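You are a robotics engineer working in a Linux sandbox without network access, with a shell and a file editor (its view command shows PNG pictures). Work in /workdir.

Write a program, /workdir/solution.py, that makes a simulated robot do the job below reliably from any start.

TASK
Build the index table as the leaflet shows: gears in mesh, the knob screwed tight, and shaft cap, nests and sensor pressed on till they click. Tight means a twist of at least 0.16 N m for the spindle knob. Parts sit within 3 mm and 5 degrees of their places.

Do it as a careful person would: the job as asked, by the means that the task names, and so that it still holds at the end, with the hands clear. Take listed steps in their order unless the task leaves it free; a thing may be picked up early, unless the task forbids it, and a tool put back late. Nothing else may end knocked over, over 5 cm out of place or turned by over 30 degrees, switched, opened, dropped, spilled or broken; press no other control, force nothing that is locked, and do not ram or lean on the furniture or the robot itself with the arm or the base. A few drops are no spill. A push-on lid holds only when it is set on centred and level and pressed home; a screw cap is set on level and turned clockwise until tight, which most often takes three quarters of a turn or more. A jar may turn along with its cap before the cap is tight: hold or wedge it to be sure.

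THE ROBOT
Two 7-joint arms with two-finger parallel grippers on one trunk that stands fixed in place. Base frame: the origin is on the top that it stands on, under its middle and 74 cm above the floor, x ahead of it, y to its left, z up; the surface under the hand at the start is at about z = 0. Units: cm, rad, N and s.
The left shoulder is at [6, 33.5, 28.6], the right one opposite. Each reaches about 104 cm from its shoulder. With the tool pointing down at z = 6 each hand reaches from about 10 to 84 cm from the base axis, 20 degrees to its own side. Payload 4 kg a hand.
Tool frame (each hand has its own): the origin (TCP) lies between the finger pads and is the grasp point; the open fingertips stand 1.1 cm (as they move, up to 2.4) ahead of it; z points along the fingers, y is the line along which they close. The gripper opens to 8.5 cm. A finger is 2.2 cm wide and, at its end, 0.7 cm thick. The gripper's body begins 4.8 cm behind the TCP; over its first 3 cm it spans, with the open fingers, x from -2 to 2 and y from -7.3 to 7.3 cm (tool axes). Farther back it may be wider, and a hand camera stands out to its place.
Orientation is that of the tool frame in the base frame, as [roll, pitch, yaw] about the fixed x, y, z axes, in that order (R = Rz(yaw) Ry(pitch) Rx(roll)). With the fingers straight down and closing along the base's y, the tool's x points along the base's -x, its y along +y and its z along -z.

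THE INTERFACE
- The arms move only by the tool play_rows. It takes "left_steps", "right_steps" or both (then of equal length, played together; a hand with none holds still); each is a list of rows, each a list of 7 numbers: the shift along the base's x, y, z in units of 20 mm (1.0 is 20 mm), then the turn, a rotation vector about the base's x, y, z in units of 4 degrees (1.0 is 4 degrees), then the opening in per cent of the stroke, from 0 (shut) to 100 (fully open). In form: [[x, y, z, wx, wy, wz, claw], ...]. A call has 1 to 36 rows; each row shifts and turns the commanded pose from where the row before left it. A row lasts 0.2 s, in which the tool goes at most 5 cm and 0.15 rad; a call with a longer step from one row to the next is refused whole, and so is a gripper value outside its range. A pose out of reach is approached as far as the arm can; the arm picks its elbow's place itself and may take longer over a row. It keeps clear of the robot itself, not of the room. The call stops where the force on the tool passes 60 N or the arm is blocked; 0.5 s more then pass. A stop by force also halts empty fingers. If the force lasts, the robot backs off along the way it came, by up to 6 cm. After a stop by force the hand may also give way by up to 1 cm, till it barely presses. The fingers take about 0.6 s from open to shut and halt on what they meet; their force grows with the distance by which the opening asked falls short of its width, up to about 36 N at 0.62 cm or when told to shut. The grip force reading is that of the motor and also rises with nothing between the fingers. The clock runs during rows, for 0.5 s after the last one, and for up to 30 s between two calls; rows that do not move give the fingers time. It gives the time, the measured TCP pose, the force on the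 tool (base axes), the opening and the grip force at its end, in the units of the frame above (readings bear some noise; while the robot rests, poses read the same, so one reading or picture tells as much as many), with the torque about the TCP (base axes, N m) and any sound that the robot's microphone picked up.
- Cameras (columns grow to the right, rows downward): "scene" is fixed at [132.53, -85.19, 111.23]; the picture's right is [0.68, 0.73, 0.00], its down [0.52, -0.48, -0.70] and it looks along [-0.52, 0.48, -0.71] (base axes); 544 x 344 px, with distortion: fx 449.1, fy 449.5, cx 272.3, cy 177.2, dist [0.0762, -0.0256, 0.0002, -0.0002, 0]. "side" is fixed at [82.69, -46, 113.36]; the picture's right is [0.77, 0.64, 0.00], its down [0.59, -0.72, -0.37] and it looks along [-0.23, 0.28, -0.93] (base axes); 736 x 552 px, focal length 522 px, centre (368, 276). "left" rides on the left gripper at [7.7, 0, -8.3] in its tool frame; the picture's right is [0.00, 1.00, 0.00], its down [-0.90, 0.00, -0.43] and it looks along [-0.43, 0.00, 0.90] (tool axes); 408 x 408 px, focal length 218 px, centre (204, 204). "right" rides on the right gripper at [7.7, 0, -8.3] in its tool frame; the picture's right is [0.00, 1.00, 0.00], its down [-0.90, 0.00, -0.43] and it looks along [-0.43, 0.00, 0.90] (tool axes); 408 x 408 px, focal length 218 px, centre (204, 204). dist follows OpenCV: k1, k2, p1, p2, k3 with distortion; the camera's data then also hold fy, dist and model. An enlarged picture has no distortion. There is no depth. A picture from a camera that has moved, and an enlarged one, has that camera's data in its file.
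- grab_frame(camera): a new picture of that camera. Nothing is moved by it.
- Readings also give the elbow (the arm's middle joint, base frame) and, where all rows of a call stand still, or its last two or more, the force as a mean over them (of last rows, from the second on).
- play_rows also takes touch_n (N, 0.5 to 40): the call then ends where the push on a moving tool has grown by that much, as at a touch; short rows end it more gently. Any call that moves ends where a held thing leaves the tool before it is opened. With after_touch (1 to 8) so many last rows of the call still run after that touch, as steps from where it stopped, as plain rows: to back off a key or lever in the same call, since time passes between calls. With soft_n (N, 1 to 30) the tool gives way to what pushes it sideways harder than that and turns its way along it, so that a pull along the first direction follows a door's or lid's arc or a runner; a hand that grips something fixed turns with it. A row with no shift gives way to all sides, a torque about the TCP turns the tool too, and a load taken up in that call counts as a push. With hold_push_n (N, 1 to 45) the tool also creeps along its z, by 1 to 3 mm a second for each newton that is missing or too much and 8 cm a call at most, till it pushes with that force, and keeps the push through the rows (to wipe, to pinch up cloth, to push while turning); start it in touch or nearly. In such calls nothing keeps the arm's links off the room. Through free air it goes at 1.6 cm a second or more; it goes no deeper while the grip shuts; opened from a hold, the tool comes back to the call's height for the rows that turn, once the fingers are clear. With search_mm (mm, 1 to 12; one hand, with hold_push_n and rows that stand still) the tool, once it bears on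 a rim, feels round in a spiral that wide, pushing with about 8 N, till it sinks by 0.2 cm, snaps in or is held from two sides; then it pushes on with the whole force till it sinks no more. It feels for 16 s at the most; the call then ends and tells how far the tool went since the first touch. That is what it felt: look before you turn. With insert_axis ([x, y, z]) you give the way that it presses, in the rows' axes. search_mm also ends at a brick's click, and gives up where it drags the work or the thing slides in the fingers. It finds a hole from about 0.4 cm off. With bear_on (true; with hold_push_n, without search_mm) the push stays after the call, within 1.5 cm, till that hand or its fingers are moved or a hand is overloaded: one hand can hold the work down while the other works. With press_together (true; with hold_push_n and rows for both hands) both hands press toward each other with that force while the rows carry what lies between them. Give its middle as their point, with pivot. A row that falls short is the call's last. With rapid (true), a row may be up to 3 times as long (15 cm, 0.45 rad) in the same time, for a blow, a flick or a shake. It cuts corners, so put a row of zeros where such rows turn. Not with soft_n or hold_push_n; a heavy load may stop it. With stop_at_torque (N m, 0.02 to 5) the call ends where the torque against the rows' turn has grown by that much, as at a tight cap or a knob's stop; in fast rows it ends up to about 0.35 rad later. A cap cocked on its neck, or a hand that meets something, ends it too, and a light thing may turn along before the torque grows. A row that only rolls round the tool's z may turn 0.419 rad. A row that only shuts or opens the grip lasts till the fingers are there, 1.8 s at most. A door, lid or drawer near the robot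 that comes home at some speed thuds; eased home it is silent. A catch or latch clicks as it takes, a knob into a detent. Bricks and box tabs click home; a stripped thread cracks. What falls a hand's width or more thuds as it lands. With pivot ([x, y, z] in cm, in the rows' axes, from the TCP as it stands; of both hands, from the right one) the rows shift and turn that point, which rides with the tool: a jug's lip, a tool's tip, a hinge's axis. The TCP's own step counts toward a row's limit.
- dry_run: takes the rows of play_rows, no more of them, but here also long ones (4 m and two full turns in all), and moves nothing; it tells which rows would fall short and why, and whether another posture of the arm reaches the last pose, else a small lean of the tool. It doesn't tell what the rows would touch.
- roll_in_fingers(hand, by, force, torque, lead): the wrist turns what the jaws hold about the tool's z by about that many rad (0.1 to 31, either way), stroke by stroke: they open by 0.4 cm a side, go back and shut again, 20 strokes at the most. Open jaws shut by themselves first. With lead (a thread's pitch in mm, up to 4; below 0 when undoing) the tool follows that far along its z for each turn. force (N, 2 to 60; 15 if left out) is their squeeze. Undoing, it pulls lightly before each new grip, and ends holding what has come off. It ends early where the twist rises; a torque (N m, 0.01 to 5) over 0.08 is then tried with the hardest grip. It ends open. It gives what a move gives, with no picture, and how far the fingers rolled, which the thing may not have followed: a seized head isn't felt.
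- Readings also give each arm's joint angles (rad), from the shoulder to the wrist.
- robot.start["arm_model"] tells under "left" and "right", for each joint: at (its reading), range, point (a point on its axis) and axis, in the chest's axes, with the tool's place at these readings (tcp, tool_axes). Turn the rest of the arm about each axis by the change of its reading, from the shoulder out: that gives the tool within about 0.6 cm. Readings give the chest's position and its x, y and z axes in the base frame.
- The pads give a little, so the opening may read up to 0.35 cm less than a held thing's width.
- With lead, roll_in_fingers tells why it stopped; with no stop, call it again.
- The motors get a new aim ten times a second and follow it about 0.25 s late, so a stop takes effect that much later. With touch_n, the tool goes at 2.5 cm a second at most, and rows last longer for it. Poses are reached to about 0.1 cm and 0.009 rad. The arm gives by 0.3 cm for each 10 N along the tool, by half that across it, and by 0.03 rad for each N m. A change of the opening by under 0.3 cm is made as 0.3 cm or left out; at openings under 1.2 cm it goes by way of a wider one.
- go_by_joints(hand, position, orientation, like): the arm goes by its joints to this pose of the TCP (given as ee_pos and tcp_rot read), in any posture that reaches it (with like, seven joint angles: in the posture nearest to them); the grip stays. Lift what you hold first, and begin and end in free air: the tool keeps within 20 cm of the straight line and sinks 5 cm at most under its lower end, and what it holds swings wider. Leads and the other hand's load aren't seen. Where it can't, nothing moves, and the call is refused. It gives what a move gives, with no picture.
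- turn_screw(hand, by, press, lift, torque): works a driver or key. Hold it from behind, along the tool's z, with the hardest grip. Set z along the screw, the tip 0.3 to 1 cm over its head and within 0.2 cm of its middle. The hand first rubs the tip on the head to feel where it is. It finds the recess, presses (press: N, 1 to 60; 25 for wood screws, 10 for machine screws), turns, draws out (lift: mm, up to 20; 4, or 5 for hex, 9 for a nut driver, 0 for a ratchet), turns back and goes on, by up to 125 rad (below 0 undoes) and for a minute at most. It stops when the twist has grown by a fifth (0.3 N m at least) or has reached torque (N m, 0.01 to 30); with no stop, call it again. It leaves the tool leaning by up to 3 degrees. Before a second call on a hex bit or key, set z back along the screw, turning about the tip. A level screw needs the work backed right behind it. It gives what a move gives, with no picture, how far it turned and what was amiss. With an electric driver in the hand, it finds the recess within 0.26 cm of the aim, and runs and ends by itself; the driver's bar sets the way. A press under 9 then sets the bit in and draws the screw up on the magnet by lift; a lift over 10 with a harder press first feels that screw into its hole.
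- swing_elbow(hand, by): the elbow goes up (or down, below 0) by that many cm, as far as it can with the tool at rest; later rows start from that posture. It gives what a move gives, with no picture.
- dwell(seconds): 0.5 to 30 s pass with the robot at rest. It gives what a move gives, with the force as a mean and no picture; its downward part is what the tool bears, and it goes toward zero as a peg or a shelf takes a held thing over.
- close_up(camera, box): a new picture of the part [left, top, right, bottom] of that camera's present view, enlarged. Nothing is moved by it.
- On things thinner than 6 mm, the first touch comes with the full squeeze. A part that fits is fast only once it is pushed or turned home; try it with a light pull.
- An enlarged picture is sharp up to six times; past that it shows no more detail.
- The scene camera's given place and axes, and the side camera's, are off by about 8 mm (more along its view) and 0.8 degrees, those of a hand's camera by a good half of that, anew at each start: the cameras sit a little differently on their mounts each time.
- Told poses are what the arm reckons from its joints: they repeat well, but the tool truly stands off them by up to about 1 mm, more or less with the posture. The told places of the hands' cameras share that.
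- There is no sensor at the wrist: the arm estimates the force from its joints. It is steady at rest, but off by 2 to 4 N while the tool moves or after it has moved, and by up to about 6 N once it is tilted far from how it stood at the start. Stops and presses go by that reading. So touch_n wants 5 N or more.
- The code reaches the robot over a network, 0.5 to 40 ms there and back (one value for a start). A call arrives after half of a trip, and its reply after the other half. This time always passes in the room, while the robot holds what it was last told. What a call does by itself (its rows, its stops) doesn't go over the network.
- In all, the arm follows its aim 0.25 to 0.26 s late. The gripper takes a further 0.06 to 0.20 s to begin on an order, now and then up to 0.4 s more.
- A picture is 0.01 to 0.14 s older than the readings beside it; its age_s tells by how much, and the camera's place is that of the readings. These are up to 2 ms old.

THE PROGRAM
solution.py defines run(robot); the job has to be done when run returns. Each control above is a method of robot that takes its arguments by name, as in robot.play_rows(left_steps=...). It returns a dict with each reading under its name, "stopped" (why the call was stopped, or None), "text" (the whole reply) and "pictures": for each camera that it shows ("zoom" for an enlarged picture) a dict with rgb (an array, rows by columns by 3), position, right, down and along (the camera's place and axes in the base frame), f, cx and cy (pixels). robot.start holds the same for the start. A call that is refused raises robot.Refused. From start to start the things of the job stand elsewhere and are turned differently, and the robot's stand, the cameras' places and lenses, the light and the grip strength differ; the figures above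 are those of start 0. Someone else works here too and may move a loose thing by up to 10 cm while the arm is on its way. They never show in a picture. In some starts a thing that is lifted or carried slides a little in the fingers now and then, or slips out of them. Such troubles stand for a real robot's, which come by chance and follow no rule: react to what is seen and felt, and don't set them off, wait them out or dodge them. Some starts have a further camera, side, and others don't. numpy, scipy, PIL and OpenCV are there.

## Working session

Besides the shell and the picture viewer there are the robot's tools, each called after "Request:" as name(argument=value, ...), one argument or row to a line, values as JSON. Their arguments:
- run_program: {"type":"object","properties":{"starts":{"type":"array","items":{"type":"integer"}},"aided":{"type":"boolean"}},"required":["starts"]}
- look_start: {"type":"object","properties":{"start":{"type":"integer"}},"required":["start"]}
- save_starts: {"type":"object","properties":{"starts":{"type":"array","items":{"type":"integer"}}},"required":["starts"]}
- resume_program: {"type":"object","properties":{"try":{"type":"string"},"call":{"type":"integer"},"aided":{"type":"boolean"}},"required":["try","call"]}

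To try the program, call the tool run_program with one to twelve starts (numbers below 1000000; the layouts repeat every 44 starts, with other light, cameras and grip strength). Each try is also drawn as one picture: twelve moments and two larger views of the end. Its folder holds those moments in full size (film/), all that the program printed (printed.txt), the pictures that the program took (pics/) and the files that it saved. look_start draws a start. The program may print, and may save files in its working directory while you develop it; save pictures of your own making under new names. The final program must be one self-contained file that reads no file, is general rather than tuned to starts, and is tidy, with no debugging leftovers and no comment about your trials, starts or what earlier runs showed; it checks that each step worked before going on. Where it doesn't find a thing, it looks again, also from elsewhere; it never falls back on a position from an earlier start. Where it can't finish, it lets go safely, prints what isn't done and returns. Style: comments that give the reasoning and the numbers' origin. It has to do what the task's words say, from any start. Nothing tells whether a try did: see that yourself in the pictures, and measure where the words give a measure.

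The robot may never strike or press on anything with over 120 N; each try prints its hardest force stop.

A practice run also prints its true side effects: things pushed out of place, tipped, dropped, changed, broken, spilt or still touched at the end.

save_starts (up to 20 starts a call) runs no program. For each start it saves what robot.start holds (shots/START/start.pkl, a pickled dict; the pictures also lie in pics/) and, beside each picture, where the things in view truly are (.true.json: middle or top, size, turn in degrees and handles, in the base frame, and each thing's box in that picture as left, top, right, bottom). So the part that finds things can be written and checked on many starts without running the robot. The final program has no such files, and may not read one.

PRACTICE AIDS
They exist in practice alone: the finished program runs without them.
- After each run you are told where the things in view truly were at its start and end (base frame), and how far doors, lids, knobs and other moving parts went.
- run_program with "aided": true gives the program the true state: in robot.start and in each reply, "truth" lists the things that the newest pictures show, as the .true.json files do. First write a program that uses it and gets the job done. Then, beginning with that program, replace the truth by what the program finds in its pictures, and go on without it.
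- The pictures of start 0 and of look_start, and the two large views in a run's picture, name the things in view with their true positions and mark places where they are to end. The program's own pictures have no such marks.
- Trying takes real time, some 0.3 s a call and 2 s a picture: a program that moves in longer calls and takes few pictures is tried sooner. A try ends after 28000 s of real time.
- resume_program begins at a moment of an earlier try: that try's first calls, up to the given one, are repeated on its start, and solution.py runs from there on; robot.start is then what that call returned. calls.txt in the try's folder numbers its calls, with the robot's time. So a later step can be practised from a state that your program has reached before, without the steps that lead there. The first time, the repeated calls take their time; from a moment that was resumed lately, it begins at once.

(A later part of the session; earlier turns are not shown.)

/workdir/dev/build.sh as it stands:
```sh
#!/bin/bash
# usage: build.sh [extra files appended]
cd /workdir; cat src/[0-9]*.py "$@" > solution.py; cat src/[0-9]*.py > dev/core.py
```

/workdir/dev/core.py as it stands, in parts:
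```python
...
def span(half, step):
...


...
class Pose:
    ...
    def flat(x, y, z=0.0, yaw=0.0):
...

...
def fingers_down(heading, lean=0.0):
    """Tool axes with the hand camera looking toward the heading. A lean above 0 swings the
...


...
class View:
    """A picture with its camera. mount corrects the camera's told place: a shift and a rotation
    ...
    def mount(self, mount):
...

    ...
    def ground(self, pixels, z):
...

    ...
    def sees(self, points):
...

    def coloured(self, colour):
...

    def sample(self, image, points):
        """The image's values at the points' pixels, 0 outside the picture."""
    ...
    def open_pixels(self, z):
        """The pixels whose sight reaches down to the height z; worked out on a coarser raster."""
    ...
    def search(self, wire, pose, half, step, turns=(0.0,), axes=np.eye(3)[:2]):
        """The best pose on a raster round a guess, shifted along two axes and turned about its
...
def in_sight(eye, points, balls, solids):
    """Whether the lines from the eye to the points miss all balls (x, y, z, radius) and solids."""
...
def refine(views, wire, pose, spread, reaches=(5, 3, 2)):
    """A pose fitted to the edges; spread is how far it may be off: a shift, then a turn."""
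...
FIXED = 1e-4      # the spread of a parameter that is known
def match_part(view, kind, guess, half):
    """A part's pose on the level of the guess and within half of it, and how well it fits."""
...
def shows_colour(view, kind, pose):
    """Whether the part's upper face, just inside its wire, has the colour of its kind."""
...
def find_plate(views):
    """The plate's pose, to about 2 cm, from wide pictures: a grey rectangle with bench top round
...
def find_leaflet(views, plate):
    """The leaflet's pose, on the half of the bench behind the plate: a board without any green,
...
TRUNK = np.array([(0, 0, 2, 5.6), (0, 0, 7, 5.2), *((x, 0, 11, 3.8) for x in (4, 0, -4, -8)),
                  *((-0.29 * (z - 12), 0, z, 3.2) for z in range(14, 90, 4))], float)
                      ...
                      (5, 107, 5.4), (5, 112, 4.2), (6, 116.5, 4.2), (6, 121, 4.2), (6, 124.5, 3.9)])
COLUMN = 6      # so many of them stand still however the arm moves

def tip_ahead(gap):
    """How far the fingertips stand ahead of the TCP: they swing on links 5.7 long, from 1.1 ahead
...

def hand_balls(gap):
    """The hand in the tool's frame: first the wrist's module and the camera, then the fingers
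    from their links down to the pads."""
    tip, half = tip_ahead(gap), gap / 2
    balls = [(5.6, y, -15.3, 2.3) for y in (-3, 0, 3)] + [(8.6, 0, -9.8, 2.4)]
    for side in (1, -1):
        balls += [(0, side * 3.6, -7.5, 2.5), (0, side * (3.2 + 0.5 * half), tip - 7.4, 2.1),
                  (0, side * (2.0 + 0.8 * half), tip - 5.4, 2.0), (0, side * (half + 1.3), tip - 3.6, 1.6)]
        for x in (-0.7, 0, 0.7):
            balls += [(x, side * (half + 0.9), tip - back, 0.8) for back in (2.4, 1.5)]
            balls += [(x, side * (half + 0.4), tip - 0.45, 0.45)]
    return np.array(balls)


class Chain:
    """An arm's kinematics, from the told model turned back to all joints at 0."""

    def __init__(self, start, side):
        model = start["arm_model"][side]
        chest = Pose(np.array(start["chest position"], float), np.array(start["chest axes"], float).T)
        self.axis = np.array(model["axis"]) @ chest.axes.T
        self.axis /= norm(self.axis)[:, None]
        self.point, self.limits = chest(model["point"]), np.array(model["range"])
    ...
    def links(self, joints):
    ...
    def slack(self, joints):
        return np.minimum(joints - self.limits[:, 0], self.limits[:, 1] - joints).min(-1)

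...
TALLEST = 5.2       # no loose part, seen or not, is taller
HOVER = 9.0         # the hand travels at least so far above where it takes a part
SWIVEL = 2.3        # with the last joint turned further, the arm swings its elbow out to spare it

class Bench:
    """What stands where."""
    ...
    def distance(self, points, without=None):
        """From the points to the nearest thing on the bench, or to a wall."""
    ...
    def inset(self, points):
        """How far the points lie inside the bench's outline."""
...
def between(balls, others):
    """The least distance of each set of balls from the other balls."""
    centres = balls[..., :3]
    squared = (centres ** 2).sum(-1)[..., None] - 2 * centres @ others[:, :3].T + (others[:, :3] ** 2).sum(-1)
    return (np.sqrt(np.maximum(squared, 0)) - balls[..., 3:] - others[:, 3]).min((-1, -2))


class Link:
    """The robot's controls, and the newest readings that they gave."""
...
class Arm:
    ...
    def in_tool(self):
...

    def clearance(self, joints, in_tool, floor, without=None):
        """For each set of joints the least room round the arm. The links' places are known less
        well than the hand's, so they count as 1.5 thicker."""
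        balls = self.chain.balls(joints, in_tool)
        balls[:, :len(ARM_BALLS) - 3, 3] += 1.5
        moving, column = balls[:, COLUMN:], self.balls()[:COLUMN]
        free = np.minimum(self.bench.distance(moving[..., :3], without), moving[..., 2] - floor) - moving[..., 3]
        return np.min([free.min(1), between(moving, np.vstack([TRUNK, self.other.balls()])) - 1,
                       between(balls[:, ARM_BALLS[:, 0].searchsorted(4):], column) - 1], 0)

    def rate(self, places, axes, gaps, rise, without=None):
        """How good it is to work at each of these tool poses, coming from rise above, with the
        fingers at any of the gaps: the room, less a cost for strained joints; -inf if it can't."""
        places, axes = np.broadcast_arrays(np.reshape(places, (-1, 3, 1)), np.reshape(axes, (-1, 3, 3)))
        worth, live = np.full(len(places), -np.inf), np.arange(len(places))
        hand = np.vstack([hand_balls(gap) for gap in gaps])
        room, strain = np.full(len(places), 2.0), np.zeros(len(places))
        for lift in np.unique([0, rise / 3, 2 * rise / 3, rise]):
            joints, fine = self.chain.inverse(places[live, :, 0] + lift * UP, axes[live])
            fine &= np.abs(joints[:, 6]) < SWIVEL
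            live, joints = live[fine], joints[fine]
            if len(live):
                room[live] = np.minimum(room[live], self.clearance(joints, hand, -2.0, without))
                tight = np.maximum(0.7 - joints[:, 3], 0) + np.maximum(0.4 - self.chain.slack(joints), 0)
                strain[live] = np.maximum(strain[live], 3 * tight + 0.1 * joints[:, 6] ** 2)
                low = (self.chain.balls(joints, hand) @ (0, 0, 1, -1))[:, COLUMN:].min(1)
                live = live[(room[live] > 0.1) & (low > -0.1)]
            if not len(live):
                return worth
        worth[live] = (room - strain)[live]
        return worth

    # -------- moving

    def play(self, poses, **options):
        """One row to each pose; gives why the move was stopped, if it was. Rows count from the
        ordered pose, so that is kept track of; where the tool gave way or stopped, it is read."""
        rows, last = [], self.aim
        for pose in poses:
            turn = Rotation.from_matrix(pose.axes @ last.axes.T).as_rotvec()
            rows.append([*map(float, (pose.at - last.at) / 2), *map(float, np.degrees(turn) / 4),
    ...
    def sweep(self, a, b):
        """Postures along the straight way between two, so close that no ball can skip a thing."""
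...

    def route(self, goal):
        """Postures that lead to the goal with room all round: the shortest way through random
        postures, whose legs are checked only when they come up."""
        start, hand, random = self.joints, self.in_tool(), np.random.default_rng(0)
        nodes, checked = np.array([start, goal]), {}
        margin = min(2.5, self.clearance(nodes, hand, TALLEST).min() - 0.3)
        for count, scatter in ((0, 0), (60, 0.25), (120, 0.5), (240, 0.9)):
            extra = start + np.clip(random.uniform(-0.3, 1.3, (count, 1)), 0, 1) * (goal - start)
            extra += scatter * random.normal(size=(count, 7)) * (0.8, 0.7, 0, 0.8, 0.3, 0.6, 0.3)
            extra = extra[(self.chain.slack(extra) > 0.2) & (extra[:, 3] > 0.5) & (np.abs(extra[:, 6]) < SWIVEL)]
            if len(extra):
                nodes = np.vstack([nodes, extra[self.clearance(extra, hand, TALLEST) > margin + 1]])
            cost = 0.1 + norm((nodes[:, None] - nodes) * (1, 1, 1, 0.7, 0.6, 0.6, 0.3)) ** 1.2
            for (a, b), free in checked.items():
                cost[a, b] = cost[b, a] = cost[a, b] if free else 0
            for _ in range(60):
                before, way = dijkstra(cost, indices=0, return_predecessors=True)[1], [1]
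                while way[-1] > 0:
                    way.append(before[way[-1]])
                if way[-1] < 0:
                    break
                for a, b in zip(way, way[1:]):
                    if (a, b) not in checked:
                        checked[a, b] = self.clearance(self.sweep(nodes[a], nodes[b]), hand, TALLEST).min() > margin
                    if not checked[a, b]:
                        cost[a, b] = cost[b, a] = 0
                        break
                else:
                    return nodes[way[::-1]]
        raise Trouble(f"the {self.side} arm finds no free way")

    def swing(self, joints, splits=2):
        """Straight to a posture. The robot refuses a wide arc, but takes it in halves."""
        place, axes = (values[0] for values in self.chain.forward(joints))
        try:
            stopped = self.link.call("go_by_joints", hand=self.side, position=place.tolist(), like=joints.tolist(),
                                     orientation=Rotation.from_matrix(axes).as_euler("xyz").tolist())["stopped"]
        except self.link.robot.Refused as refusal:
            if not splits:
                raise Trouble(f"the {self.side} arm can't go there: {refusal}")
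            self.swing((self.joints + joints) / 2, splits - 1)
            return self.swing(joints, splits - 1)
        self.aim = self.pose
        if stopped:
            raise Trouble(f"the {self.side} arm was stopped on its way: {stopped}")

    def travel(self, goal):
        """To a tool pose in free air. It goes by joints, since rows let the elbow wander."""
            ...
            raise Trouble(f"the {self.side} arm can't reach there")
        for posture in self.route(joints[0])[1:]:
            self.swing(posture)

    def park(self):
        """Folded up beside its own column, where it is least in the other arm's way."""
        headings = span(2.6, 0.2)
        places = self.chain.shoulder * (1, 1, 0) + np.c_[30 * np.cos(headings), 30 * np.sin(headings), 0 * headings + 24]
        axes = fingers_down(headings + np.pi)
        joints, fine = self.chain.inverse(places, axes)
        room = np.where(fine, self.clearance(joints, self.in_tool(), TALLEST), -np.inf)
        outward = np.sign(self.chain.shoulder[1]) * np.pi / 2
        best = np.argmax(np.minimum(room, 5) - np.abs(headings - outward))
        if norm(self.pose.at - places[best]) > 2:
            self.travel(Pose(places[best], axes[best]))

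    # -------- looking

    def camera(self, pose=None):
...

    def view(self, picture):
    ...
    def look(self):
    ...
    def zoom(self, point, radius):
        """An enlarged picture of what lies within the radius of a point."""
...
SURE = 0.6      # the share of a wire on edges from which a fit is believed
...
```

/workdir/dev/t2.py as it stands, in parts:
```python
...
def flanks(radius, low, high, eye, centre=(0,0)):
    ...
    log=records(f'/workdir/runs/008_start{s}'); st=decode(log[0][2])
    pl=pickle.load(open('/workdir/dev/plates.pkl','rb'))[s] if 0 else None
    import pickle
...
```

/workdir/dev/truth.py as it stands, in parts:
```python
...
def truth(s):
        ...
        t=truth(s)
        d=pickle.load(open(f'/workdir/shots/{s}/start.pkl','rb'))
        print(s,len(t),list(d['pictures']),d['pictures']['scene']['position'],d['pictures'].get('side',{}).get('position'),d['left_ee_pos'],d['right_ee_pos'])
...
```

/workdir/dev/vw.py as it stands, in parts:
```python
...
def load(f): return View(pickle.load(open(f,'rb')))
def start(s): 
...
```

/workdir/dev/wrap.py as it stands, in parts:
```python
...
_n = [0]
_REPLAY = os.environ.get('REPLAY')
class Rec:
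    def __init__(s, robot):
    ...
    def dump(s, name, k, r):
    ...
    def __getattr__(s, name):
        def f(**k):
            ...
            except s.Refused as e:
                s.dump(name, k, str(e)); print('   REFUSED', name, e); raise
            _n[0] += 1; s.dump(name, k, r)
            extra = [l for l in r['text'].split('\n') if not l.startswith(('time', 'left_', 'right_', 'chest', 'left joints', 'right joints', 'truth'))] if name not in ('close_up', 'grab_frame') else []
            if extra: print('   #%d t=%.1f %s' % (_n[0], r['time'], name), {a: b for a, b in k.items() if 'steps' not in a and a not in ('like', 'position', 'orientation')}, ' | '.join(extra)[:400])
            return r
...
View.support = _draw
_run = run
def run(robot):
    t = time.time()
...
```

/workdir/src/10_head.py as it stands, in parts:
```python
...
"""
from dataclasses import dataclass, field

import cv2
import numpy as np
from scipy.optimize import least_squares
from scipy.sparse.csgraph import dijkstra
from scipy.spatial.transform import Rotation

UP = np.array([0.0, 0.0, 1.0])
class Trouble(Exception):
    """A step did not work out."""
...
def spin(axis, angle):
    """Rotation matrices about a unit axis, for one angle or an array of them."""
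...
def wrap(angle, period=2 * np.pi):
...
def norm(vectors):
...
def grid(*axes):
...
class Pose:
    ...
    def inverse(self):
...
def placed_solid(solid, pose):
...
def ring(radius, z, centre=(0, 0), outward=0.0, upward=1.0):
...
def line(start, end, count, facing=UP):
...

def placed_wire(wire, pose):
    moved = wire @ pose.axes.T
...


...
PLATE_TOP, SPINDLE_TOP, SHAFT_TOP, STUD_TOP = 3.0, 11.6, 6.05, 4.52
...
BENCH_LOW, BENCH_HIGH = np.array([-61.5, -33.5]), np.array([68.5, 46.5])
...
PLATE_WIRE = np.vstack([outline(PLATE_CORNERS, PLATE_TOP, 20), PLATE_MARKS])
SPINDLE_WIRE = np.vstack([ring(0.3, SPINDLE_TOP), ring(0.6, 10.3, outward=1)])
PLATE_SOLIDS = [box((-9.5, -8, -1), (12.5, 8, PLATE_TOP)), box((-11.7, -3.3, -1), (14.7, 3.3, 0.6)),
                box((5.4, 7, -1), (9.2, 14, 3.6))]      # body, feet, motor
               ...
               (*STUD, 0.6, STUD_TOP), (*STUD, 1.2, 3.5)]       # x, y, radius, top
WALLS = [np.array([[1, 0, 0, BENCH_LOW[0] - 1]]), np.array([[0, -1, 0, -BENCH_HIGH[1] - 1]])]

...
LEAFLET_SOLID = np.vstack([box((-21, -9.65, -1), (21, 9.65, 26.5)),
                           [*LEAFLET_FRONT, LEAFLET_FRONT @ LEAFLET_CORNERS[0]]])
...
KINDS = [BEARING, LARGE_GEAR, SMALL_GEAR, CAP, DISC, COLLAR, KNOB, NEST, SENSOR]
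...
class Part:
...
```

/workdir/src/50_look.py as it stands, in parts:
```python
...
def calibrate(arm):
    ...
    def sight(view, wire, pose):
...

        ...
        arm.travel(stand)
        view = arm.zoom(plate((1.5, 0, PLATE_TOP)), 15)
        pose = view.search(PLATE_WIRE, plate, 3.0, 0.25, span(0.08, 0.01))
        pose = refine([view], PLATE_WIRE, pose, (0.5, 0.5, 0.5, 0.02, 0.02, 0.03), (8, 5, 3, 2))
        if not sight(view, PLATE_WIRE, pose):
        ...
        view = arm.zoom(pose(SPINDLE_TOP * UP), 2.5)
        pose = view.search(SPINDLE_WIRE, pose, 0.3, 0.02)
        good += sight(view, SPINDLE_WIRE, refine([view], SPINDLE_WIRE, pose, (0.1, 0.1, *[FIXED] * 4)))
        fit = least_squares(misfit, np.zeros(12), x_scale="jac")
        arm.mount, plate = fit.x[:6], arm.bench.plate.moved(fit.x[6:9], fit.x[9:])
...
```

View /workdir/dev/a.png

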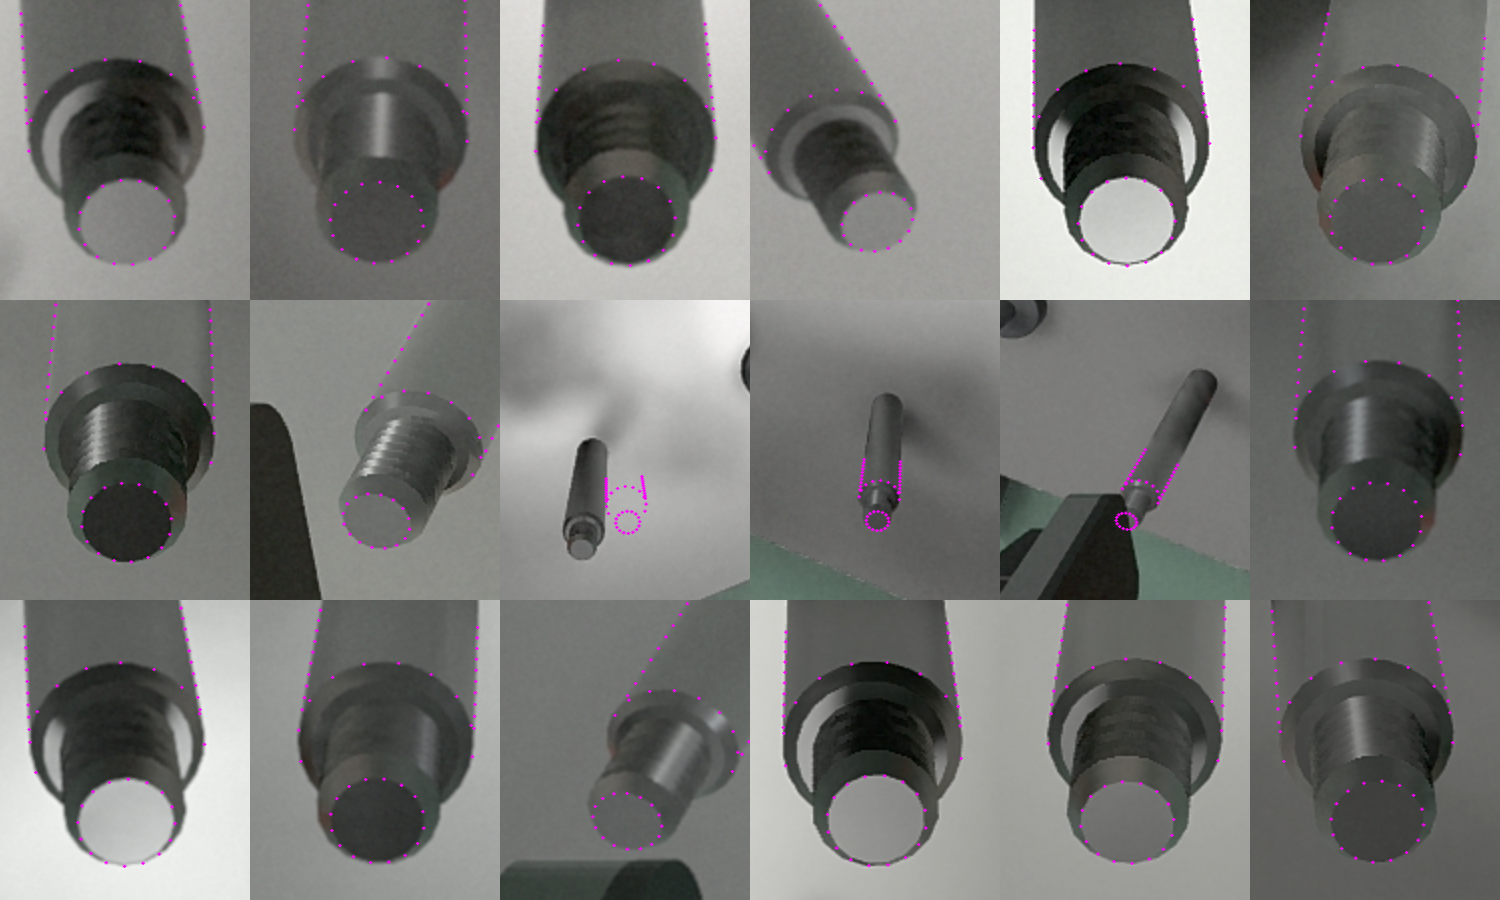

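```bash
cd /workdir; python3 - <<'E'
s=open('/workdir/src/10_head.py').read()
s=s.replace("SPINDLE_WIRE = np.vstack([ring(0.3, SPINDLE_TOP), ring(0.6, 10.3, outward=1)])\n","SPINDLE_WIRE = np.vstack([ring(0.3, SPINDLE_TOP), ring(0.595, 10.39, outward=1, upward=0.2)])\n")
s=s.replace('''def placed_wire(wire, pose):''','''def flanks(radius, low, high, eye):
    """The outline of an upright cylinder as seen from the eye."""
    middle, half = np.arctan2(eye[1], eye[0]), np.arccos(min(radius / norm(eye[:2]), 1))
    return np.vstack([line((radius, 0, low), (radius, 0, high), 10, eye) @ spin(UP, middle + side * half).T
                      for side in (1, -1)]) * [[1], [1], [0]] + [[0, 0, 0], [0, 0, 0], eye]


def placed_wire(wire, pose):''')
s=s.replace('''    return np.vstack([line((radius, 0, low), (radius, 0, high), 10, eye) @ spin(UP, middle + side * half).T
                      for side in (1, -1)]) * [[1], [1], [0]] + [[0, 0, 0], [0, 0, 0], eye]''','''    feet = [spin(UP, middle + side * half)[:, 0] * radius for side in (1, -1)]
    return np.vstack([line(foot + low * UP, foot + high * UP, 10, eye * (1, 1, 0)) for foot in feet])''')
open('/workdir/src/10_head.py','w').write(s)
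s=open('/workdir/src/50_look.py').read()
s=s.replace('''        view = arm.zoom(plate((1.5, 0, PLATE_TOP)), 15)
''','''        view = arm.zoom(plate((1.5, 0, PLATE_TOP)), 15)
        view.solids = []        # the plate's rough place must not hide its true edges
''')
s=s.replace('''        pose = view.search(SPINDLE_WIRE, pose, 0.3, 0.02)
        good += sight(view, SPINDLE_WIRE, refine([view], SPINDLE_WIRE, pose, (0.1, 0.1, *[FIXED] * 4)))
''','''        wire = np.vstack([SPINDLE_WIRE, flanks(0.595, 8.0, 10.3, pose.inverse()(view.pose.at))])
        pose = view.search(wire, pose, 0.4, 0.02)
        good += sight(view, wire, refine([view], wire, pose, (0.1, 0.1, *[FIXED] * 4)))
''')
open('/workdir/src/50_look.py','w').write(s)
E
dev/build.sh dev/x2.py dev/wrap.py; for s in 0 3 5 6 8 2 7 1; do python3 dev/replay.py runs/008_start$s | grep -v "^(\|^still\|^real"; done;  python3 dev/tile.py 4 $(ls dev/draw/*.png | head -16)
```

```text
left t 34.3 mount [-0.21  0.05  0.15] [7.81 6.75 0.38] plate [53.05 -5.93  0.01] -0.1 tilt [-0.62 -0.6 ] rms 0.340381121800621
diverged at 14: grab_frame instead of go_by_joints
left t 33.6 mount [-0.13  0.03 -0.12] [7.97 2.49 1.29] plate [28.94 22.06  0.01] -90.06 tilt [ 0.16 -0.78] rms 0.32787935123137274
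diverged at 14: grab_frame instead of go_by_joints
left t 34.3 mount [-0.19  0.24 -0.41] [-2.15 -1.86 -0.88] plate [24.2  16.96 -0.01] -89.84 tilt [-1.19  2.92] rms 0.33000406991740583
diverged at 14: grab_frame instead of go_by_joints
left t 33.3 mount [-0.15  0.16  0.15] [-6.6   9.19  8.32] plate [53.12 -5.94  0.01] -0.07 tilt [-1.66 -1.32] rms 0.32844283499802046
diverged at 14: grab_frame instead of go_by_joints
left t 33.7 mount [-0.19  0.34  0.47] [ 1.84  5.95 -6.45] plate [29.   22.03  0.01] -90.06 tilt [0.39 2.34] rms 0.2871191123155002
diverged at 14: grab_frame instead of go_by_joints
left t 38.4 mount [ 0.03 -0.46  0.48] [ 9.48  0.76 -9.25] plate [36.05 23.39  0.01] -135.0 tilt [2.39 0.21] rms 0.35038409131782766
diverged at 17: grab_frame instead of go_by_joints
TROUBLE the right arm finds no free way
right t 35.5 mount [ 0.12  0.16 -0.76] [-4.42 -7.09  2.87] plate [36.03 23.29 -0.01] -134.92 tilt [0.92 1.31] rms 0.19315583653708443
diverged at 14: grab_frame instead of play_rows
diverged at 4: close_up instead of go_by_joints
```

```bash
cd /workdir; cat > dev/t3.py <<'E'
from core import *
import pickle,sys,time
from truth import truth
np.set_printoptions(precision=2,suppress=True,linewidth=200)
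plates=pickle.load(open('plates.pkl','rb'))
class R: pass
for s in range(44):
    r=R(); r.start=pickle.load(open(f'/workdir/shots/{s}/start.pkl','rb'))
    link=Link(r); L,Rr=Arm(link,'left'),Arm(link,'right'); L.other,Rr.other=Rr,L
    lf=[x for x in truth(s) if x['name']=='leaflet'][0]
    L.bench=Rr.bench=B=Bench(Pose.flat(*plates[s][0][:2],0,plates[s][1]),Pose.flat(*lf['centre'][:2],0,np.radians(lf['yaw'])))
    o=f'{s} {B.plate.at[:2]} {np.degrees(B.plate.yaw):.0f} '
    for a in (L,Rr):
        hs=span(2.6,.2); pl=a.chain.shoulder*(1,1,0)+np.c_[30*np.cos(hs),30*np.sin(hs),0*hs+24]
        q,ok=a.chain.inverse(pl,fingers_down(hs+np.pi)); room=np.where(ok,a.clearance(q,a.in_tool(),TALLEST),-9)
        o+=f' | {a.side} now {a.clearance(a.joints,a.in_tool(),TALLEST)[0]:.1f} '+''.join('#' if x>4 else '+' if x>2 else '-' if x>0 else '.' for x in room)
    print(o)
E
cd dev; python3 t3.py
```

```text
0 [53. -7.] 0  | left now -2.6 ........................... | right now 7.9 ....-################......
1 [28. 22.] -90  | left now 21.4 #-....#+...+############### | right now 20.1 #####################....-#
2 [37. 24.] -134  | left now 20.8 #-....#+..-################ | right now 20.5 #####-.......-#######....-#
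3 [29. 21.] -88  | left now 18.9 #-....#+...-############### | right now 18.6 #####################....-#
4 [53. -6.] 0  | left now 0.5 ......------............... | right now 8.6 ....-################......
5 [25. 17.] -90  | left now 8.1 #-....#+....############### | right now 20.2 #####################....-#
6 [53. -7.] 0  | left now -0.4 ........................... | right now 9.8 ....-################......
7 [36. 24.] -136  | left now 21.4 #-....#+..-################ | right now 19.2 ####+.........+######....-#
8 [29. 22.] -90  | left now 21.4 #-....#+..-################ | right now 21.0 #####################....-#
9 [29. 17.] -90  | left now 16.3 #-....#+...-############### | right now 16.3 #####################....-#
10 [53. -7.] 0  | left now -0.4 ........................... | right now 9.5 ....-################......
11 [43. -7.] 0  | left now 0.3 ........................... | right now 17.4 ...##################......
12 [28. 27.] -90  | left now 13.6 #-....#-...+############### | right now 20.9 #####################....-#
13 [24. 22.] -88  | left now 18.3 #-....#-....############### | right now 18.3 #####################....-#
14 [29. 22.] -88  | left now 8.2 #-....#+...+############### | right now 21.0 #####################....-#
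15 [53. -7.] 0  | left now -0.5 ........................... | right now 8.6 ....-################......
16 [35. 24.] -134  | left now 21.2 #-....#-..-################ | right now 16.6 #####-........+######....-#
17 [29. 16.] -134  | left now 19.8 #-....#+...-############### | right now 15.5 #####-.........+#####....-#
18 [ 34. -20.] -46  | left now 0.9 ........................... | right now 17.9 #####################....-#
19 [ 34. -21.] -46  | left now 0.4 ........................... | right now 21.5 #####################....-#
20 [36. 24.] -134  | left now 21.0 #-....#-...+############### | right now 18.2 #####-........#######....-#
21 [35. 24.] -134  | left now 18.6 #-....#+--+################ | right now 19.4 #####-........+######....-#
22 [ 33. -20.] -46  | left now 1.2 ........................... | right now 21.4 ###############-.-###....-#
23 [29. 22.] -90  | left now 21.3 #-....###---############### | right now 18.9 #####################....-#
24 [53. -7.] 0  | left now -0.6 ........................... | right now 10.0 ....-################......
25 [18. 12.] -90  | left now 14.3 #-....#+--+########+---#### | right now 18.8 #####################....-#
26 [29. 22.] -88  | left now 21.5 #-....#+...-############### | right now 20.9 #####################....-#
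27 [53. -7.] 0  | left now -0.1 ........................... | right now 9.5 ....-################......
28 [ 33. -21.] -46  | left now -0.2 ........................... | right now 21.3 #####################....-#
29 [37. 24.] -134  | left now 17.8 #-....#+...+############### | right now 17.8 #####-.......-#######....-#
30 [ 33. -21.] -44  | left now -0.2 ........................... | right now 18.5 #####################....-#
31 [30. 22.] -88  | left now 14.2 #-....#+...+############### | right now 14.2 #####################....-#
32 [29. 22.] -90  | left now 21.3 #-....#+..-################ | right now 21.1 #####################....-#
33 [ 25. -23.] -90  | left now 0.9 ........................... | right now 17.6 ###############---###....-#
34 [24. 18.] -90  | left now 17.4 #-....#+...+############### | right now 18.6 #####################....-#
35 [29. 22.] -88  | left now 20.9 #-....#-....############### | right now 20.8 #####################....-#
36 [ 34. -22.] -46  | left now -0.2 ........................... | right now 21.2 #####################....-#
37 [37. 25.] -134  | left now 17.3 #-....#+...-############### | right now 17.3 #####-........#######....-#
38 [ 23. -22.] -90  | left now 1.4 ........................... | right now 20.2 ################+####....-#
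39 [19. 17.] -88  | left now 13.8 #-....#+...+############### | right now 18.2 #####################....-#
40 [ 24. -23.] -88  | left now 0.3 ........................... | right now 21.3 ################--###....-#
41 [ 33. -21.] -46  | left now 0.7 ........................... | right now 21.4 #####################....-#
42 [36. 24.] -134  | left now 18.8 #-....#+...-############### | right now 18.8 #####-........#######....-#
43 [36. 23.] -134  | left now 21.4 #-....#+...################ | right now 14.8 #####-........#######....-#
```

```bash
cd /workdir; python3 - <<'E'
s=open('src/10_head.py').read()
s=s.replace("from scipy.sparse.csgraph import dijkstra\n","").replace("from dataclasses import dataclass, field\n","from dataclasses import dataclass, field\nfrom functools import lru_cache\n")
s=s.replace("WALLS = [np.array([[1, 0, 0, BENCH_LOW[0] - 1]]), np.array([[0, -1, 0, -BENCH_HIGH[1] - 1]])]","WALLS = [np.array([[1, 0, 0, BENCH_LOW[0] - 2]]), np.array([[0, -1, 0, -BENCH_HIGH[1] - 2]])]")
open('src/10_head.py','w').write(s)
s=open('src/30_body.py').read()
s=s.replace("COLUMN = 6      # so many of them stand still however the arm moves","COLUMN, FOREARM, WRIST = 7, 14, 17      # where these begin among the balls; the column all but stands still")
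open('src/30_body.py','w').write(s)
s=open('src/40_arm.py').read()
a=s.index("    def clearance("); b=s.index("    # -------- moving")
s=s[:a]+'''    def clearance(self, joints, in_tool, floor, without=None):
        """For each set of joints the least room round the hand, and that round the arm's links."""
        balls = self.chain.balls(joints, in_tool)
        room = np.minimum(self.bench.distance(balls[..., :3], without), balls[..., 2] - floor) - balls[..., 3]
        room = np.minimum(room, between(balls, np.vstack([TRUNK, self.other.balls()])) - 1.5)
        room[:, FOREARM:] = np.minimum(room[:, FOREARM:], between(balls[:, FOREARM:], self.balls()[:COLUMN]) - 1)
        return np.c_[room[:, WRIST:].min(1), room[:, COLUMN:WRIST].min(1)]

    def rate(self, places, axes, gaps, rise, without=None):
        """How good it is to work at each of these tool poses, coming from rise above, with the
        fingers at any of the gaps: the room, less a cost for strained joints; -inf if it can't."""
        places, axes = np.broadcast_arrays(np.reshape(places, (-1, 3, 1)), np.reshape(axes, (-1, 3, 3)))
        worth, live = np.full(len(places), -np.inf), np.arange(len(places))
        hand = np.vstack([hand_balls(gap) for gap in gaps])
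        room, strain = np.full(len(places), 2.0), np.zeros(len(places))
        for lift in np.unique([0, rise / 3, 2 * rise / 3, rise]):
            joints, fine = self.chain.inverse(places[live, :, 0] + lift * UP, axes[live])
            fine &= np.abs(joints[:, 6]) < SWIVEL
            live, joints = live[fine], joints[fine]
            if len(live):
                # The fingertips may go down to the bench; all else keeps off it.
                free = self.clearance(joints, hand, -2.0, without)
                low = (self.chain.balls(joints, hand_balls(gaps[-1])[:12]) @ (0, 0, 1, -1))[:, COLUMN:].min(1)
                room[live] = np.minimum(room[live], free[:, 0])
                tight = np.maximum(0.7 - joints[:, 3], 0) + np.maximum(0.4 - self.chain.slack(joints), 0)
                strain[live] = np.maximum(strain[live], 3 * tight + 0.1 * joints[:, 6] ** 2)
                live = live[(free > (0.1, LINK_ROOM)).all(1) & (low > 0.3)]
            if not len(live):
                return worth
        worth[live] = (room - strain)[live]
        return worth

'''+s[b:]
s=s.replace('''    """The least distance of each set of balls from the other balls."""''','''    """The least distance of each ball from the other balls."""''').replace(".min((-1, -2))",".min(-1)")
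s=s.replace("SWIVEL = 2.3 ","HAND_ROOM, LINK_ROOM = 2.5, 0.8     # kept free on the way; the balls round the links are generous already\nSWIVEL = 2.3 ")
a=s.index("    def route("); b=s.index("    def swing(")
s=s[:a]+'''    def route(self, goal):
        """Postures that lead to the goal with room all round: straight, or else the quickest way
        through one or two random postures."""
        ends, hand, random = np.array([self.joints, goal]), self.in_tool(), np.random.default_rng(0)
        margin = np.minimum((HAND_ROOM, LINK_ROOM), self.clearance(ends, hand, TALLEST).min(0) - 0.3)
        for count, scatter in ((0, 0), (150, 0.25), (200, 0.5), (400, 0.9)):
            nodes = ends[0] + np.clip(random.uniform(-0.5, 1.5, (count, 1)), 0, 1) * (goal - ends[0])
            nodes += scatter * random.normal(size=(count, 7)) * (0.8, 0.7, 0, 0.8, 0.3, 0.6, 0.3)
            nodes = nodes[(self.chain.slack(nodes) > 0.2) & (nodes[:, 3] > 0.5) & (np.abs(nodes[:, 6]) < SWIVEL)]
            nodes = np.vstack([ends, nodes * (1, 1, 0, 1, 1, 1, 1)])
            nodes = nodes[(self.clearance(nodes, hand, TALLEST) > margin).all(1)]

            @lru_cache(None)
            def free(a, b):
                return a == b or (self.clearance(self.sweep(nodes[a], nodes[b]), hand, TALLEST) > margin).all()

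            # A leg takes as long as its widest joint move, and starting and stopping as 0.4 more.
            moves = np.abs(nodes[:, None] - nodes)
            cost = moves.max(-1) + 0.2 * moves.sum(-1) + 0.4 * moves.any(-1)
            order = np.argsort(cost[0][:, None] + cost + cost[1], axis=None)
            for first, second in zip(*np.unravel_index(order, cost.shape)):
                if free(0, first) and free(second, 1) and free(first, second):
                    return nodes[[k for k in dict.fromkeys((first, second, 1)) if k]]
                if free.cache_info().currsize > 300:
                    break
        raise Trouble(f"the {self.side} arm finds no free way")

'''+s[b:]
s=s.replace("for posture in self.route(joints[0])[1:]:","for posture in self.route(joints[0]):")
a=s.index("    def park("); b=s.index("    # -------- looking")
s=s[:a]+'''    def park(self):
        """Folded up beside its own column, where it is least in the other arm's way."""
        headings, heights = grid(span(2.6, 0.2), (24, 38)).T
        places = self.chain.shoulder * (1, 1, 0) + np.c_[30 * np.cos(headings), 30 * np.sin(headings), heights]
        axes = fingers_down(headings + np.pi)
        joints, fine = self.chain.inverse(places, axes)
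        room = self.clearance(joints, self.in_tool(), TALLEST)
        fine &= (room > (HAND_ROOM + 1, LINK_ROOM)).all(1)
        outward = np.sign(self.chain.shoulder[1]) * 1.2
        best = np.argmax(np.where(fine, -np.abs(headings - outward) - 0.01 * heights, -np.inf))
        if fine[best] and norm(self.pose.at - places[best]) > 2:
            self.travel(Pose(places[best], axes[best]))

'''+s[b:]
open('src/40_arm.py','w').write(s)
s=open('src/30_body.py').read()
a=s.index("def hand_balls"); b=s.index("class Chain")
s=s[:a]+'''def hand_balls(gap):
    """The hand in the tool's frame: the wrist's module, the camera and the fingers' links, which
    are the first twelve, then the pads."""
    tip, half = tip_ahead(gap), gap / 2
    balls = [(5.6, y, -15.3, 2.3) for y in (-3, 0, 3)] + [(8.6, 0, -9.8, 2.4)]
    for side in (1, -1):
        balls += [(0, side * 3.6, -7.5, 2.5), (0, side * (3.2 + 0.5 * half), tip - 7.4, 2.1),
                  (0, side * (2.0 + 0.8 * half), tip - 5.4, 2.0), (0, side * (half + 1.3), tip - 3.6, 1.6)]
    for side, x in grid((1, -1), (-0.7, 0, 0.7)):
        balls += [(x, side * (half + 0.9), tip - back, 0.8) for back in (2.4, 1.5)]
        balls += [(x, side * (half + 0.4), tip - 0.45, 0.45)]
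    return np.array(balls)


'''+s[b:]
open('src/30_body.py','w').write(s)
E
cat >> src/50_look.py <<'E'
def blobs(view, bench):
    """Coloured patches on the open bench that no known part explains: colour, pixel, width in cm."""
    view.balls = np.vstack([view.balls, *(part.balls() + (0, 0, 0, 0.3) for part in bench.loose + bench.built)])
    pixels = grid(*map(np.arange, view.size[::-1]))[:, ::-1]
    on_bench = bench.inset(view.ground(pixels, 0)).reshape(view.size[::-1]) > 1
    plate = bench.plate
    margins = [placed_solid(solid + (0, 0, 0, 0.5), plate) for solid in PLATE_SOLIDS]
    view.solids = margins + [placed_solid(LEAFLET_SOLID + (0, 0, 0, 1.0), bench.leaflet)]
    view.balls = np.vstack([view.balls, *([*plate((0, 0, z)), 1.3] for z in range(3, 13))])
    clear = view.open_pixels(0) & on_bench
    found = []
    for colour in dict.fromkeys(kind.colour for kind in KINDS):
        mask = cv2.morphologyEx((view.coloured(colour) & clear).astype(np.uint8), cv2.MORPH_CLOSE, np.ones((3, 3)))
        _, _, stats, centres = cv2.connectedComponentsWithStats(mask)
        for (left, top, wide, high, area), centre in zip(stats[1:], centres[1:]):
            scale = view.scale(view.ground(centre, 1.0))
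            if area > max(0.8 * scale ** 2, 8):     # the least part, the cap, covers 2.5 square cm
                found.append((colour, np.array([left + wide / 2, top + high / 2]) - 0.5, max(wide, high) / scale))
    return sorted(found, key=lambda blob: -blob[2])


def identify(arm, view, colour, pixel, width):
    """The part that a blob of a wide picture shows, from an enlarged one; None if none fits."""
    kinds = [kind for kind in KINDS if kind.colour == colour and 0.9 * kind.radius < width < 4 * kind.radius + 3]
    if not kinds:
        return None
    close = arm.zoom(view.ground(pixel, 1.0), 1.2 * max(kind.radius + kind.height / 2 for kind in kinds) + 1)
    best, part = SURE, None
    for kind in kinds:
        spot = view.ground(pixel, 0.8 * kind.body[0][1])
        pose, score = match_part(close, kind, Pose.flat(*spot[:2]), 1.0 + 0.3 * kind.radius)
        if score > best and shows_colour(close, kind, pose):
            best, part = score, Part(kind, pose)
    return part


def take_stock(arm):
    """Brings the list of loose parts up to date with a wide picture, which it gives back."""
    view, bench = arm.look(), arm.bench
    for part in list(bench.loose):
        radius, top = part.kind.body[0]
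        face = part.pose(ring(0.65 * radius, top)[:, 0])
        if view.sees(face).all() and view.sample(view.coloured("bench"), face).mean() > 0.7:
            bench.loose.remove(part)
    for colour, pixel, width in blobs(view, bench):
        spot = view.ground(pixel, 1.0)
        if any(norm((spot - part.pose.at)[:2]) < part.kind.radius for part in bench.loose):
            continue
        part = identify(arm, view, colour, pixel, width)
        if part:
            bench.loose = [p for p in bench.loose if norm(p.pose.at - part.pose.at) > p.kind.radius] + [part]
    return view


def visible(camera, points, balls, solids):
    """Which points a hand camera shows well: off the picture's rim, near and not too flat."""
    local, rays = camera.inverse()(points), points - camera.at
    good = (np.abs(local[:, :2]).max(1) < 0.85 * local[:, 2]) & (norm(rays) < 62) & (-rays[:, 2] > 0.6 * norm(rays))
    good[good] = in_sight(camera.at, points[good], balls, solids)
    return good


def best_lookout(arm, cells, worth, random):
    """Among random poses the one from which the arm's camera shows the most of the cells' worth."""
    count, bench = 250, arm.bench
    target = cells[random.choice(len(cells), count, p=worth / worth.sum())]
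    places = target + random.normal(size=(count, 3)) * (14, 14, 0) + random.uniform(20, 40, (count, 1)) * UP
    toward = arm.chain.shoulder - places
    headings = np.arctan2(toward[:, 1], toward[:, 0]) + random.uniform(-1.5, 1.5, count)
    axes = fingers_down(headings, random.uniform(-0.9, 0.3, count))
    joints, fine = arm.chain.inverse(places, axes)
    fine &= (arm.clearance(joints, arm.in_tool(), TALLEST) > (HAND_ROOM + 1, LINK_ROOM)).all(1)
    fine &= np.abs(joints[:, 6]) < SWIVEL
    fixed, solids, best = np.vstack([TRUNK, arm.other.balls()]), bench.solids(), (0.0, None)
    for k in np.flatnonzero(fine):
        pose = Pose(places[k], axes[k])
        balls = np.vstack([fixed, arm.chain.balls(joints[k], hand_balls(arm.gap))[0]]) + (0, 0, 0, 1)
        gain = worth[visible(arm.camera(pose), cells, balls, solids)].sum()
        gain /= 4 + np.abs(joints[k] - arm.joints).max()
        if gain > best[0]:
            best = (gain, pose)
    return best


E
cat > src/60_job.py <<'E'
# ---------------------------------------------------------------- the job

class Job:
    def __init__(self, robot):
        self.link = Link(robot)
        self.arms = left, right = [Arm(self.link, side) for side in ("left", "right")]
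        left.other, right.other = right, left
        self.random = np.random.default_rng(0)
        self.bench = self.active = None

    def use(self, arm):
        """Only one arm works at a time; the other waits out of its way."""
        if arm is not self.active:
            arm.other.park()
            self.active = arm
        return arm

    def find_bench(self):
        balls = np.vstack([TRUNK] + [arm.balls() for arm in self.arms])
        views = {name: View(picture, balls=balls + (0, 0, 0, 0.4 if name in ("left", "right") else 1.0))
                 for name, picture in self.link.now["pictures"].items()}
        plate, _ = find_plate(views.values())
        leaflet, _ = find_leaflet(list(views.values()), plate)
        self.bench = Bench(plate, leaflet)
        for arm in self.arms:
            arm.bench = self.bench

    def calibrate(self):
        for arm in sorted(self.arms, key=lambda arm: norm(arm.pose.at - self.bench.plate.at)):
            calibrate(self.use(arm))
            self.bench.plate = Pose.flat(*arm.plate.at[:2], 0, arm.plate.yaw)
            arm.bench_tint = arm.look().bench_tint

    def search(self, enough):
        """Looks over the bench, place by place, till enough has been found."""
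        plate = self.bench.plate
        cells = plate(grid(*(np.arange(low + 2, high, 3.0) for low, high in zip(BENCH_LOW, BENCH_HIGH)), [1.0]))
        cells = cells[self.bench.distance(cells) > 1]
        worth = np.exp(-(norm(cells - plate.at) / 45) ** 2)       # parts lie within reach of the work
        arm = self.active
        for _ in range(14):
            view = take_stock(arm)
            if enough():
                return True
            # A cell counts as seen if a part on it would show whole; a second look is still worth a little.
            around = [visible(view.pose, cells + step, view.balls, view.solids) for step in ring(2.0, 0)[::12, 0]]
            worth[np.all(around, 0)] *= 0.03
            choices = [(*best_lookout(each, cells, worth, self.random), each) for each in self.arms]
            _, pose, arm = max(choices, key=lambda choice: choice[0] * (1.5 if choice[2] is self.active else 1))
            if pose is None:
                break
            self.use(arm).travel(pose)
        return False

    def missing(self):
        known = [part.kind for part in self.bench.loose + self.bench.built]
        return [kind.name for kind in KINDS if known.count(kind) < kind.count]


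E
cat > dev/x3.py <<'E'
def run(robot):
    job=Job(robot); job.find_bench(); job.calibrate()
    for a in job.arms: log(a.side,'mount',a.mount[:3],a.mount[3:]*1000,'plate',a.plate.at.round(3),np.degrees(a.plate.yaw).round(2),'tilt',a.plate.axes[:2,2]*1000)
    log('t',job.link.now['time'])
    ok=job.search(lambda: not job.missing())
    print(ok,job.missing(),len(job.bench.loose),'t',job.link.now['time'])
    pickle.dump([(p.kind.name,p.pose.at,p.pose.yaw) for p in job.bench.loose],open('parts.pkl','wb'))
    job.active.park()
E
python3 - <<'E'
s=open('/workdir/dev/wrap.py').read()
s=s.replace("class Rec:","""_log = sys.stdout if _REPLAY else open('dev.txt', 'w')
def log(*a): print(*a, file=_log, flush=True)
class Rec:""").replace("print('   REFUSED'","log('   REFUSED'").replace("if extra: print(","if extra: log(")
s=s.replace("_run = run\n","""_identify = identify
def identify(arm, view, colour, pixel, width):
    p = _identify(arm, view, colour, pixel, width)
    log('  blob #%d' % _n[0], colour, view.ground(pixel, 1.0)[:2], 'w %.1f' % width, '->', p and (p.kind.name, p.pose.at[:2], round(np.degrees(p.pose.yaw), 1)))
    return p
_run = run
""")
open('/workdir/dev/wrap.py','w').write(s)
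E
dev/build.sh dev/x3.py dev/wrap.py
cat > dev/t3.py <<'E'
from core import *
import pickle,sys,time
from truth import truth
np.set_printoptions(precision=2,suppress=True,linewidth=200)
plates=pickle.load(open('plates.pkl','rb'))
for s in range(0,44,4):
    class R: pass
    r=R(); r.start=pickle.load(open(f'/workdir/shots/{s}/start.pkl','rb'))
    link=Link(r); L,Rr=Arm(link,'left'),Arm(link,'right'); L.other,Rr.other=Rr,L
    lf=[x for x in truth(s) if x['name']=='leaflet'][0]
    L.bench=Rr.bench=B=Bench(Pose.flat(*plates[s][0][:2],0,plates[s][1]),Pose.flat(*lf['centre'][:2],0,np.radians(lf['yaw'])))
    for a in (L,Rr):
        t=time.time(); v=a.view(r.start['pictures'][a.side]); b=blobs(v,B)
        o=''
        for c,px,w in b:
            g=v.ground(px,1); n=min(truth(s),key=lambda x:norm(x['centre'][:2]-g[:2]))
            o+=f" {c} {w:.1f} {n['name'][-6:]} {norm(n['centre'][:2]-g[:2]):.1f};"
        print(s,a.side,'%.1f'%(time.time()-t),o)
E
cd dev; python3 t3.py
```

```text
0 left 0.2  grey 23.4 sensor 26.2; grey 18.5 x disc 0.4; red 17.7 x disc 0.4; grey 15.1 ft cap 4.9; grey 6.2 e knob 6.0; grey 5.4 e nest 0.2; grey 4.6 earing 0.3; grey 4.5 e nest 0.9; yellow 4.2 collar 0.6; grey 3.5 e knob 0.8; grey 3.0 sensor 16.5; teal 3.0 sensor 5.5; grey 1.4 x disc 0.2;
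0 right 0.2  grey 21.2 e gear 6.7; grey 17.0 x disc 0.9; red 16.4 x disc 0.9; grey 10.7 sensor 26.0; grey 7.4 e gear 21.4; blue 5.5 sensor 30.9; grey 5.5 e nest 0.5; grey 5.4 e nest 0.4; grey 4.6 e nest 0.4; grey 4.1 e nest 0.6; grey 4.0 sensor 28.7; yellow 4.0 l gear 1.4; yellow 3.7 collar 1.2; grey 3.4 earing 0.6; grey 3.2 e gear 13.5; teal 2.9 sensor 3.2; teal 2.4 ft cap 1.0; grey 2.2 sensor 14.1; grey 1.9 e knob 0.6; grey 1.8 sensor 25.0; grey 1.8 collar 16.2; blue 1.8 ft cap 1.4; grey 1.7 e gear 15.5; grey 1.5 x disc 0.3;
4 left 0.2  grey 18.3 x disc 1.0; red 17.6 x disc 1.2; grey 11.7 e gear 0.4; grey 7.5 earing 4.5; yellow 4.3 l gear 0.5; grey 4.2 e nest 0.2; yellow 3.3 collar 0.6; grey 3.1 e knob 0.8; grey 2.0 x disc 0.5; grey 2.0 collar 4.8;
4 right 0.2  grey 17.1 x disc 0.6; red 16.6 x disc 0.6; grey 8.2 e gear 2.0; grey 5.5 e nest 0.2; grey 5.1 e nest 0.1; grey 4.7 e nest 0.4; yellow 4.1 l gear 1.2; yellow 3.9 collar 0.9; teal 3.3 sensor 3.6; grey 3.0 earing 0.5; grey 2.9 e knob 0.7; grey 2.8 l gear 0.9; teal 2.1 ft cap 0.9; blue 1.8 ft cap 0.5;
8 left 0.1  grey 16.6 x disc 1.1; red 16.2 x disc 1.0; grey 5.4 e nest 0.7; grey 4.5 e nest 0.7; grey 4.0 e nest 1.3; grey 2.9 e knob 0.6; grey 2.8 x disc 40.4; grey 1.4 x disc 0.4;
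8 right 0.1  grey 15.4 x disc 5.0; red 14.8 x disc 4.9; grey 11.8 e gear 0.7; grey 5.1 e nest 0.6; grey 4.9 earing 0.9; yellow 4.1 collar 0.8; teal 3.0 sensor 1.6; grey 2.8 e knob 0.7; blue 2.0 ft cap 0.7;
12 left 0.1  grey 15.1 x disc 0.9; red 14.6 x disc 0.7; grey 4.6 e nest 0.8; grey 4.5 e nest 0.9; grey 4.5 e nest 0.6; grey 4.5 earing 11.5; grey 4.3 e nest 1.1;
12 right 0.1  grey 14.2 ft cap 14.1; grey 11.6 e gear 1.7; teal 5.1 e gear 29.0; yellow 4.3 collar 0.9; blue 4.3 e gear 29.2; grey 3.8 e gear 8.8; grey 3.3 e knob 0.8; grey 3.2 earing 1.0; teal 2.9 sensor 1.9; blue 1.9 ft cap 0.8; grey 1.7 sensor 0.3;
16 left 0.1  grey 16.5 x disc 0.9; red 15.5 x disc 0.9; grey 10.7 collar 8.0; grey 5.7 e nest 1.2; grey 4.9 e nest 0.8; grey 4.7 e nest 0.8; grey 4.6 e nest 0.9; yellow 4.4 collar 1.0; grey 2.4 e nest 29.3; grey 1.7 x disc 13.4;
16 right 0.1  red 13.2 x disc 2.6; grey 13.0 x disc 6.5; grey 9.6 e gear 4.4; grey 9.4 collar 8.9; grey 4.7 x disc 6.3; yellow 3.9 collar 0.5; grey 3.8 e knob 0.2; teal 2.6 sensor 0.8; blue 1.9 ft cap 0.1;
20 left 0.1  grey 17.1 x disc 0.8; red 16.2 x disc 0.8; grey 5.0 e nest 1.1; grey 4.6 e nest 0.7; grey 4.4 e nest 0.6;
20 right 0.1  grey 16.6 x disc 0.3; red 15.9 x disc 0.3; grey 13.8 e nest 22.6; grey 8.6 e gear 5.3; grey 5.0 e nest 15.3; yellow 3.8 collar 0.6; grey 3.4 earing 0.6; teal 2.7 sensor 0.4; blue 2.3 ft cap 0.7;
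24 left 0.1  grey 16.8 x disc 0.2; red 16.1 x disc 0.2; grey 11.5 e gear 0.2; grey 7.7 ft cap 32.4; grey 6.8 e gear 16.0; yellow 4.7 l gear 0.4; grey 4.1 e gear 25.2; grey 3.8 earing 1.0; grey 3.3 e gear 17.6; grey 2.9 e knob 0.5; teal 2.7 ft cap 0.8; grey 2.6 ft cap 28.2; teal 2.4 sensor 5.1; grey 2.2 e gear 19.7; grey 1.9 earing 5.0; blue 1.7 ft cap 0.9;
24 right 0.1  grey 12.7 x disc 3.7; red 12.1 x disc 3.6; grey 9.5 e gear 2.0; grey 6.4 e gear 11.9; grey 5.7 e gear 24.4; grey 5.0 e nest 0.8; yellow 4.3 l gear 0.7; yellow 3.7 collar 0.7; grey 2.9 e knob 0.6; teal 2.7 sensor 3.6;
28 left 0.1  grey 16.1 x disc 4.0; red 15.1 x disc 3.9; grey 12.1 e gear 0.8; grey 10.0 eaflet 31.0; grey 6.4 collar 16.7; blue 5.1 e knob 23.7; yellow 3.8 collar 0.5; grey 2.7 e knob 0.2;
28 right 0.1  grey 11.7 e gear 0.2; grey 5.0 earing 0.2; yellow 4.9 l gear 0.2; yellow 4.1 collar 0.3; teal 2.8 sensor 2.4; grey 2.4 e knob 0.5; blue 1.9 ft cap 0.3;
32 left 0.1  grey 17.0 x disc 1.0; red 16.4 x disc 0.9; grey 5.2 e nest 0.6; grey 4.4 e nest 0.4; grey 3.5 e nest 1.2; grey 1.7 x disc 0.6;
32 right 0.1  grey 12.8 x disc 7.2; red 12.0 x disc 7.0; grey 11.8 e gear 0.2; grey 5.2 e nest 1.0; grey 4.9 earing 0.4; yellow 3.9 collar 0.3; yellow 3.1 l gear 1.9; teal 3.0 sensor 1.7; grey 2.8 e knob 1.0; grey 2.1 collar 32.3; blue 1.8 ft cap 0.4;
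36 left 0.1  grey 20.1 e gear 21.6; grey 12.0 e gear 0.9; grey 5.7 e nest 12.2; grey 5.0 e nest 0.5; blue 4.6 sensor 23.0; teal 4.3 sensor 22.0; grey 2.9 e knob 0.9;
36 right 0.1  grey 11.9 e gear 0.5; grey 5.7 sensor 21.8; blue 5.2 sensor 32.2; yellow 4.1 collar 0.3; grey 3.6 earing 0.4; blue 3.4 sensor 32.4; grey 2.9 e knob 0.3; teal 2.8 sensor 34.3; teal 2.7 sensor 2.7; teal 2.5 sensor 31.5; blue 2.2 sensor 18.2; blue 1.8 ft cap 0.3; grey 1.8 sensor 27.5;
40 left 0.1  grey 16.6 x disc 4.0; red 15.6 x disc 3.9; yellow 5.7 earing 5.5; grey 5.1 e nest 0.3; grey 4.3 earing 0.2;
40 right 0.1  yellow 74.3 e knob 8.1; yellow 5.0 e gear 1.0; grey 3.3 e knob 0.1; grey 2.8 earing 0.7;
```

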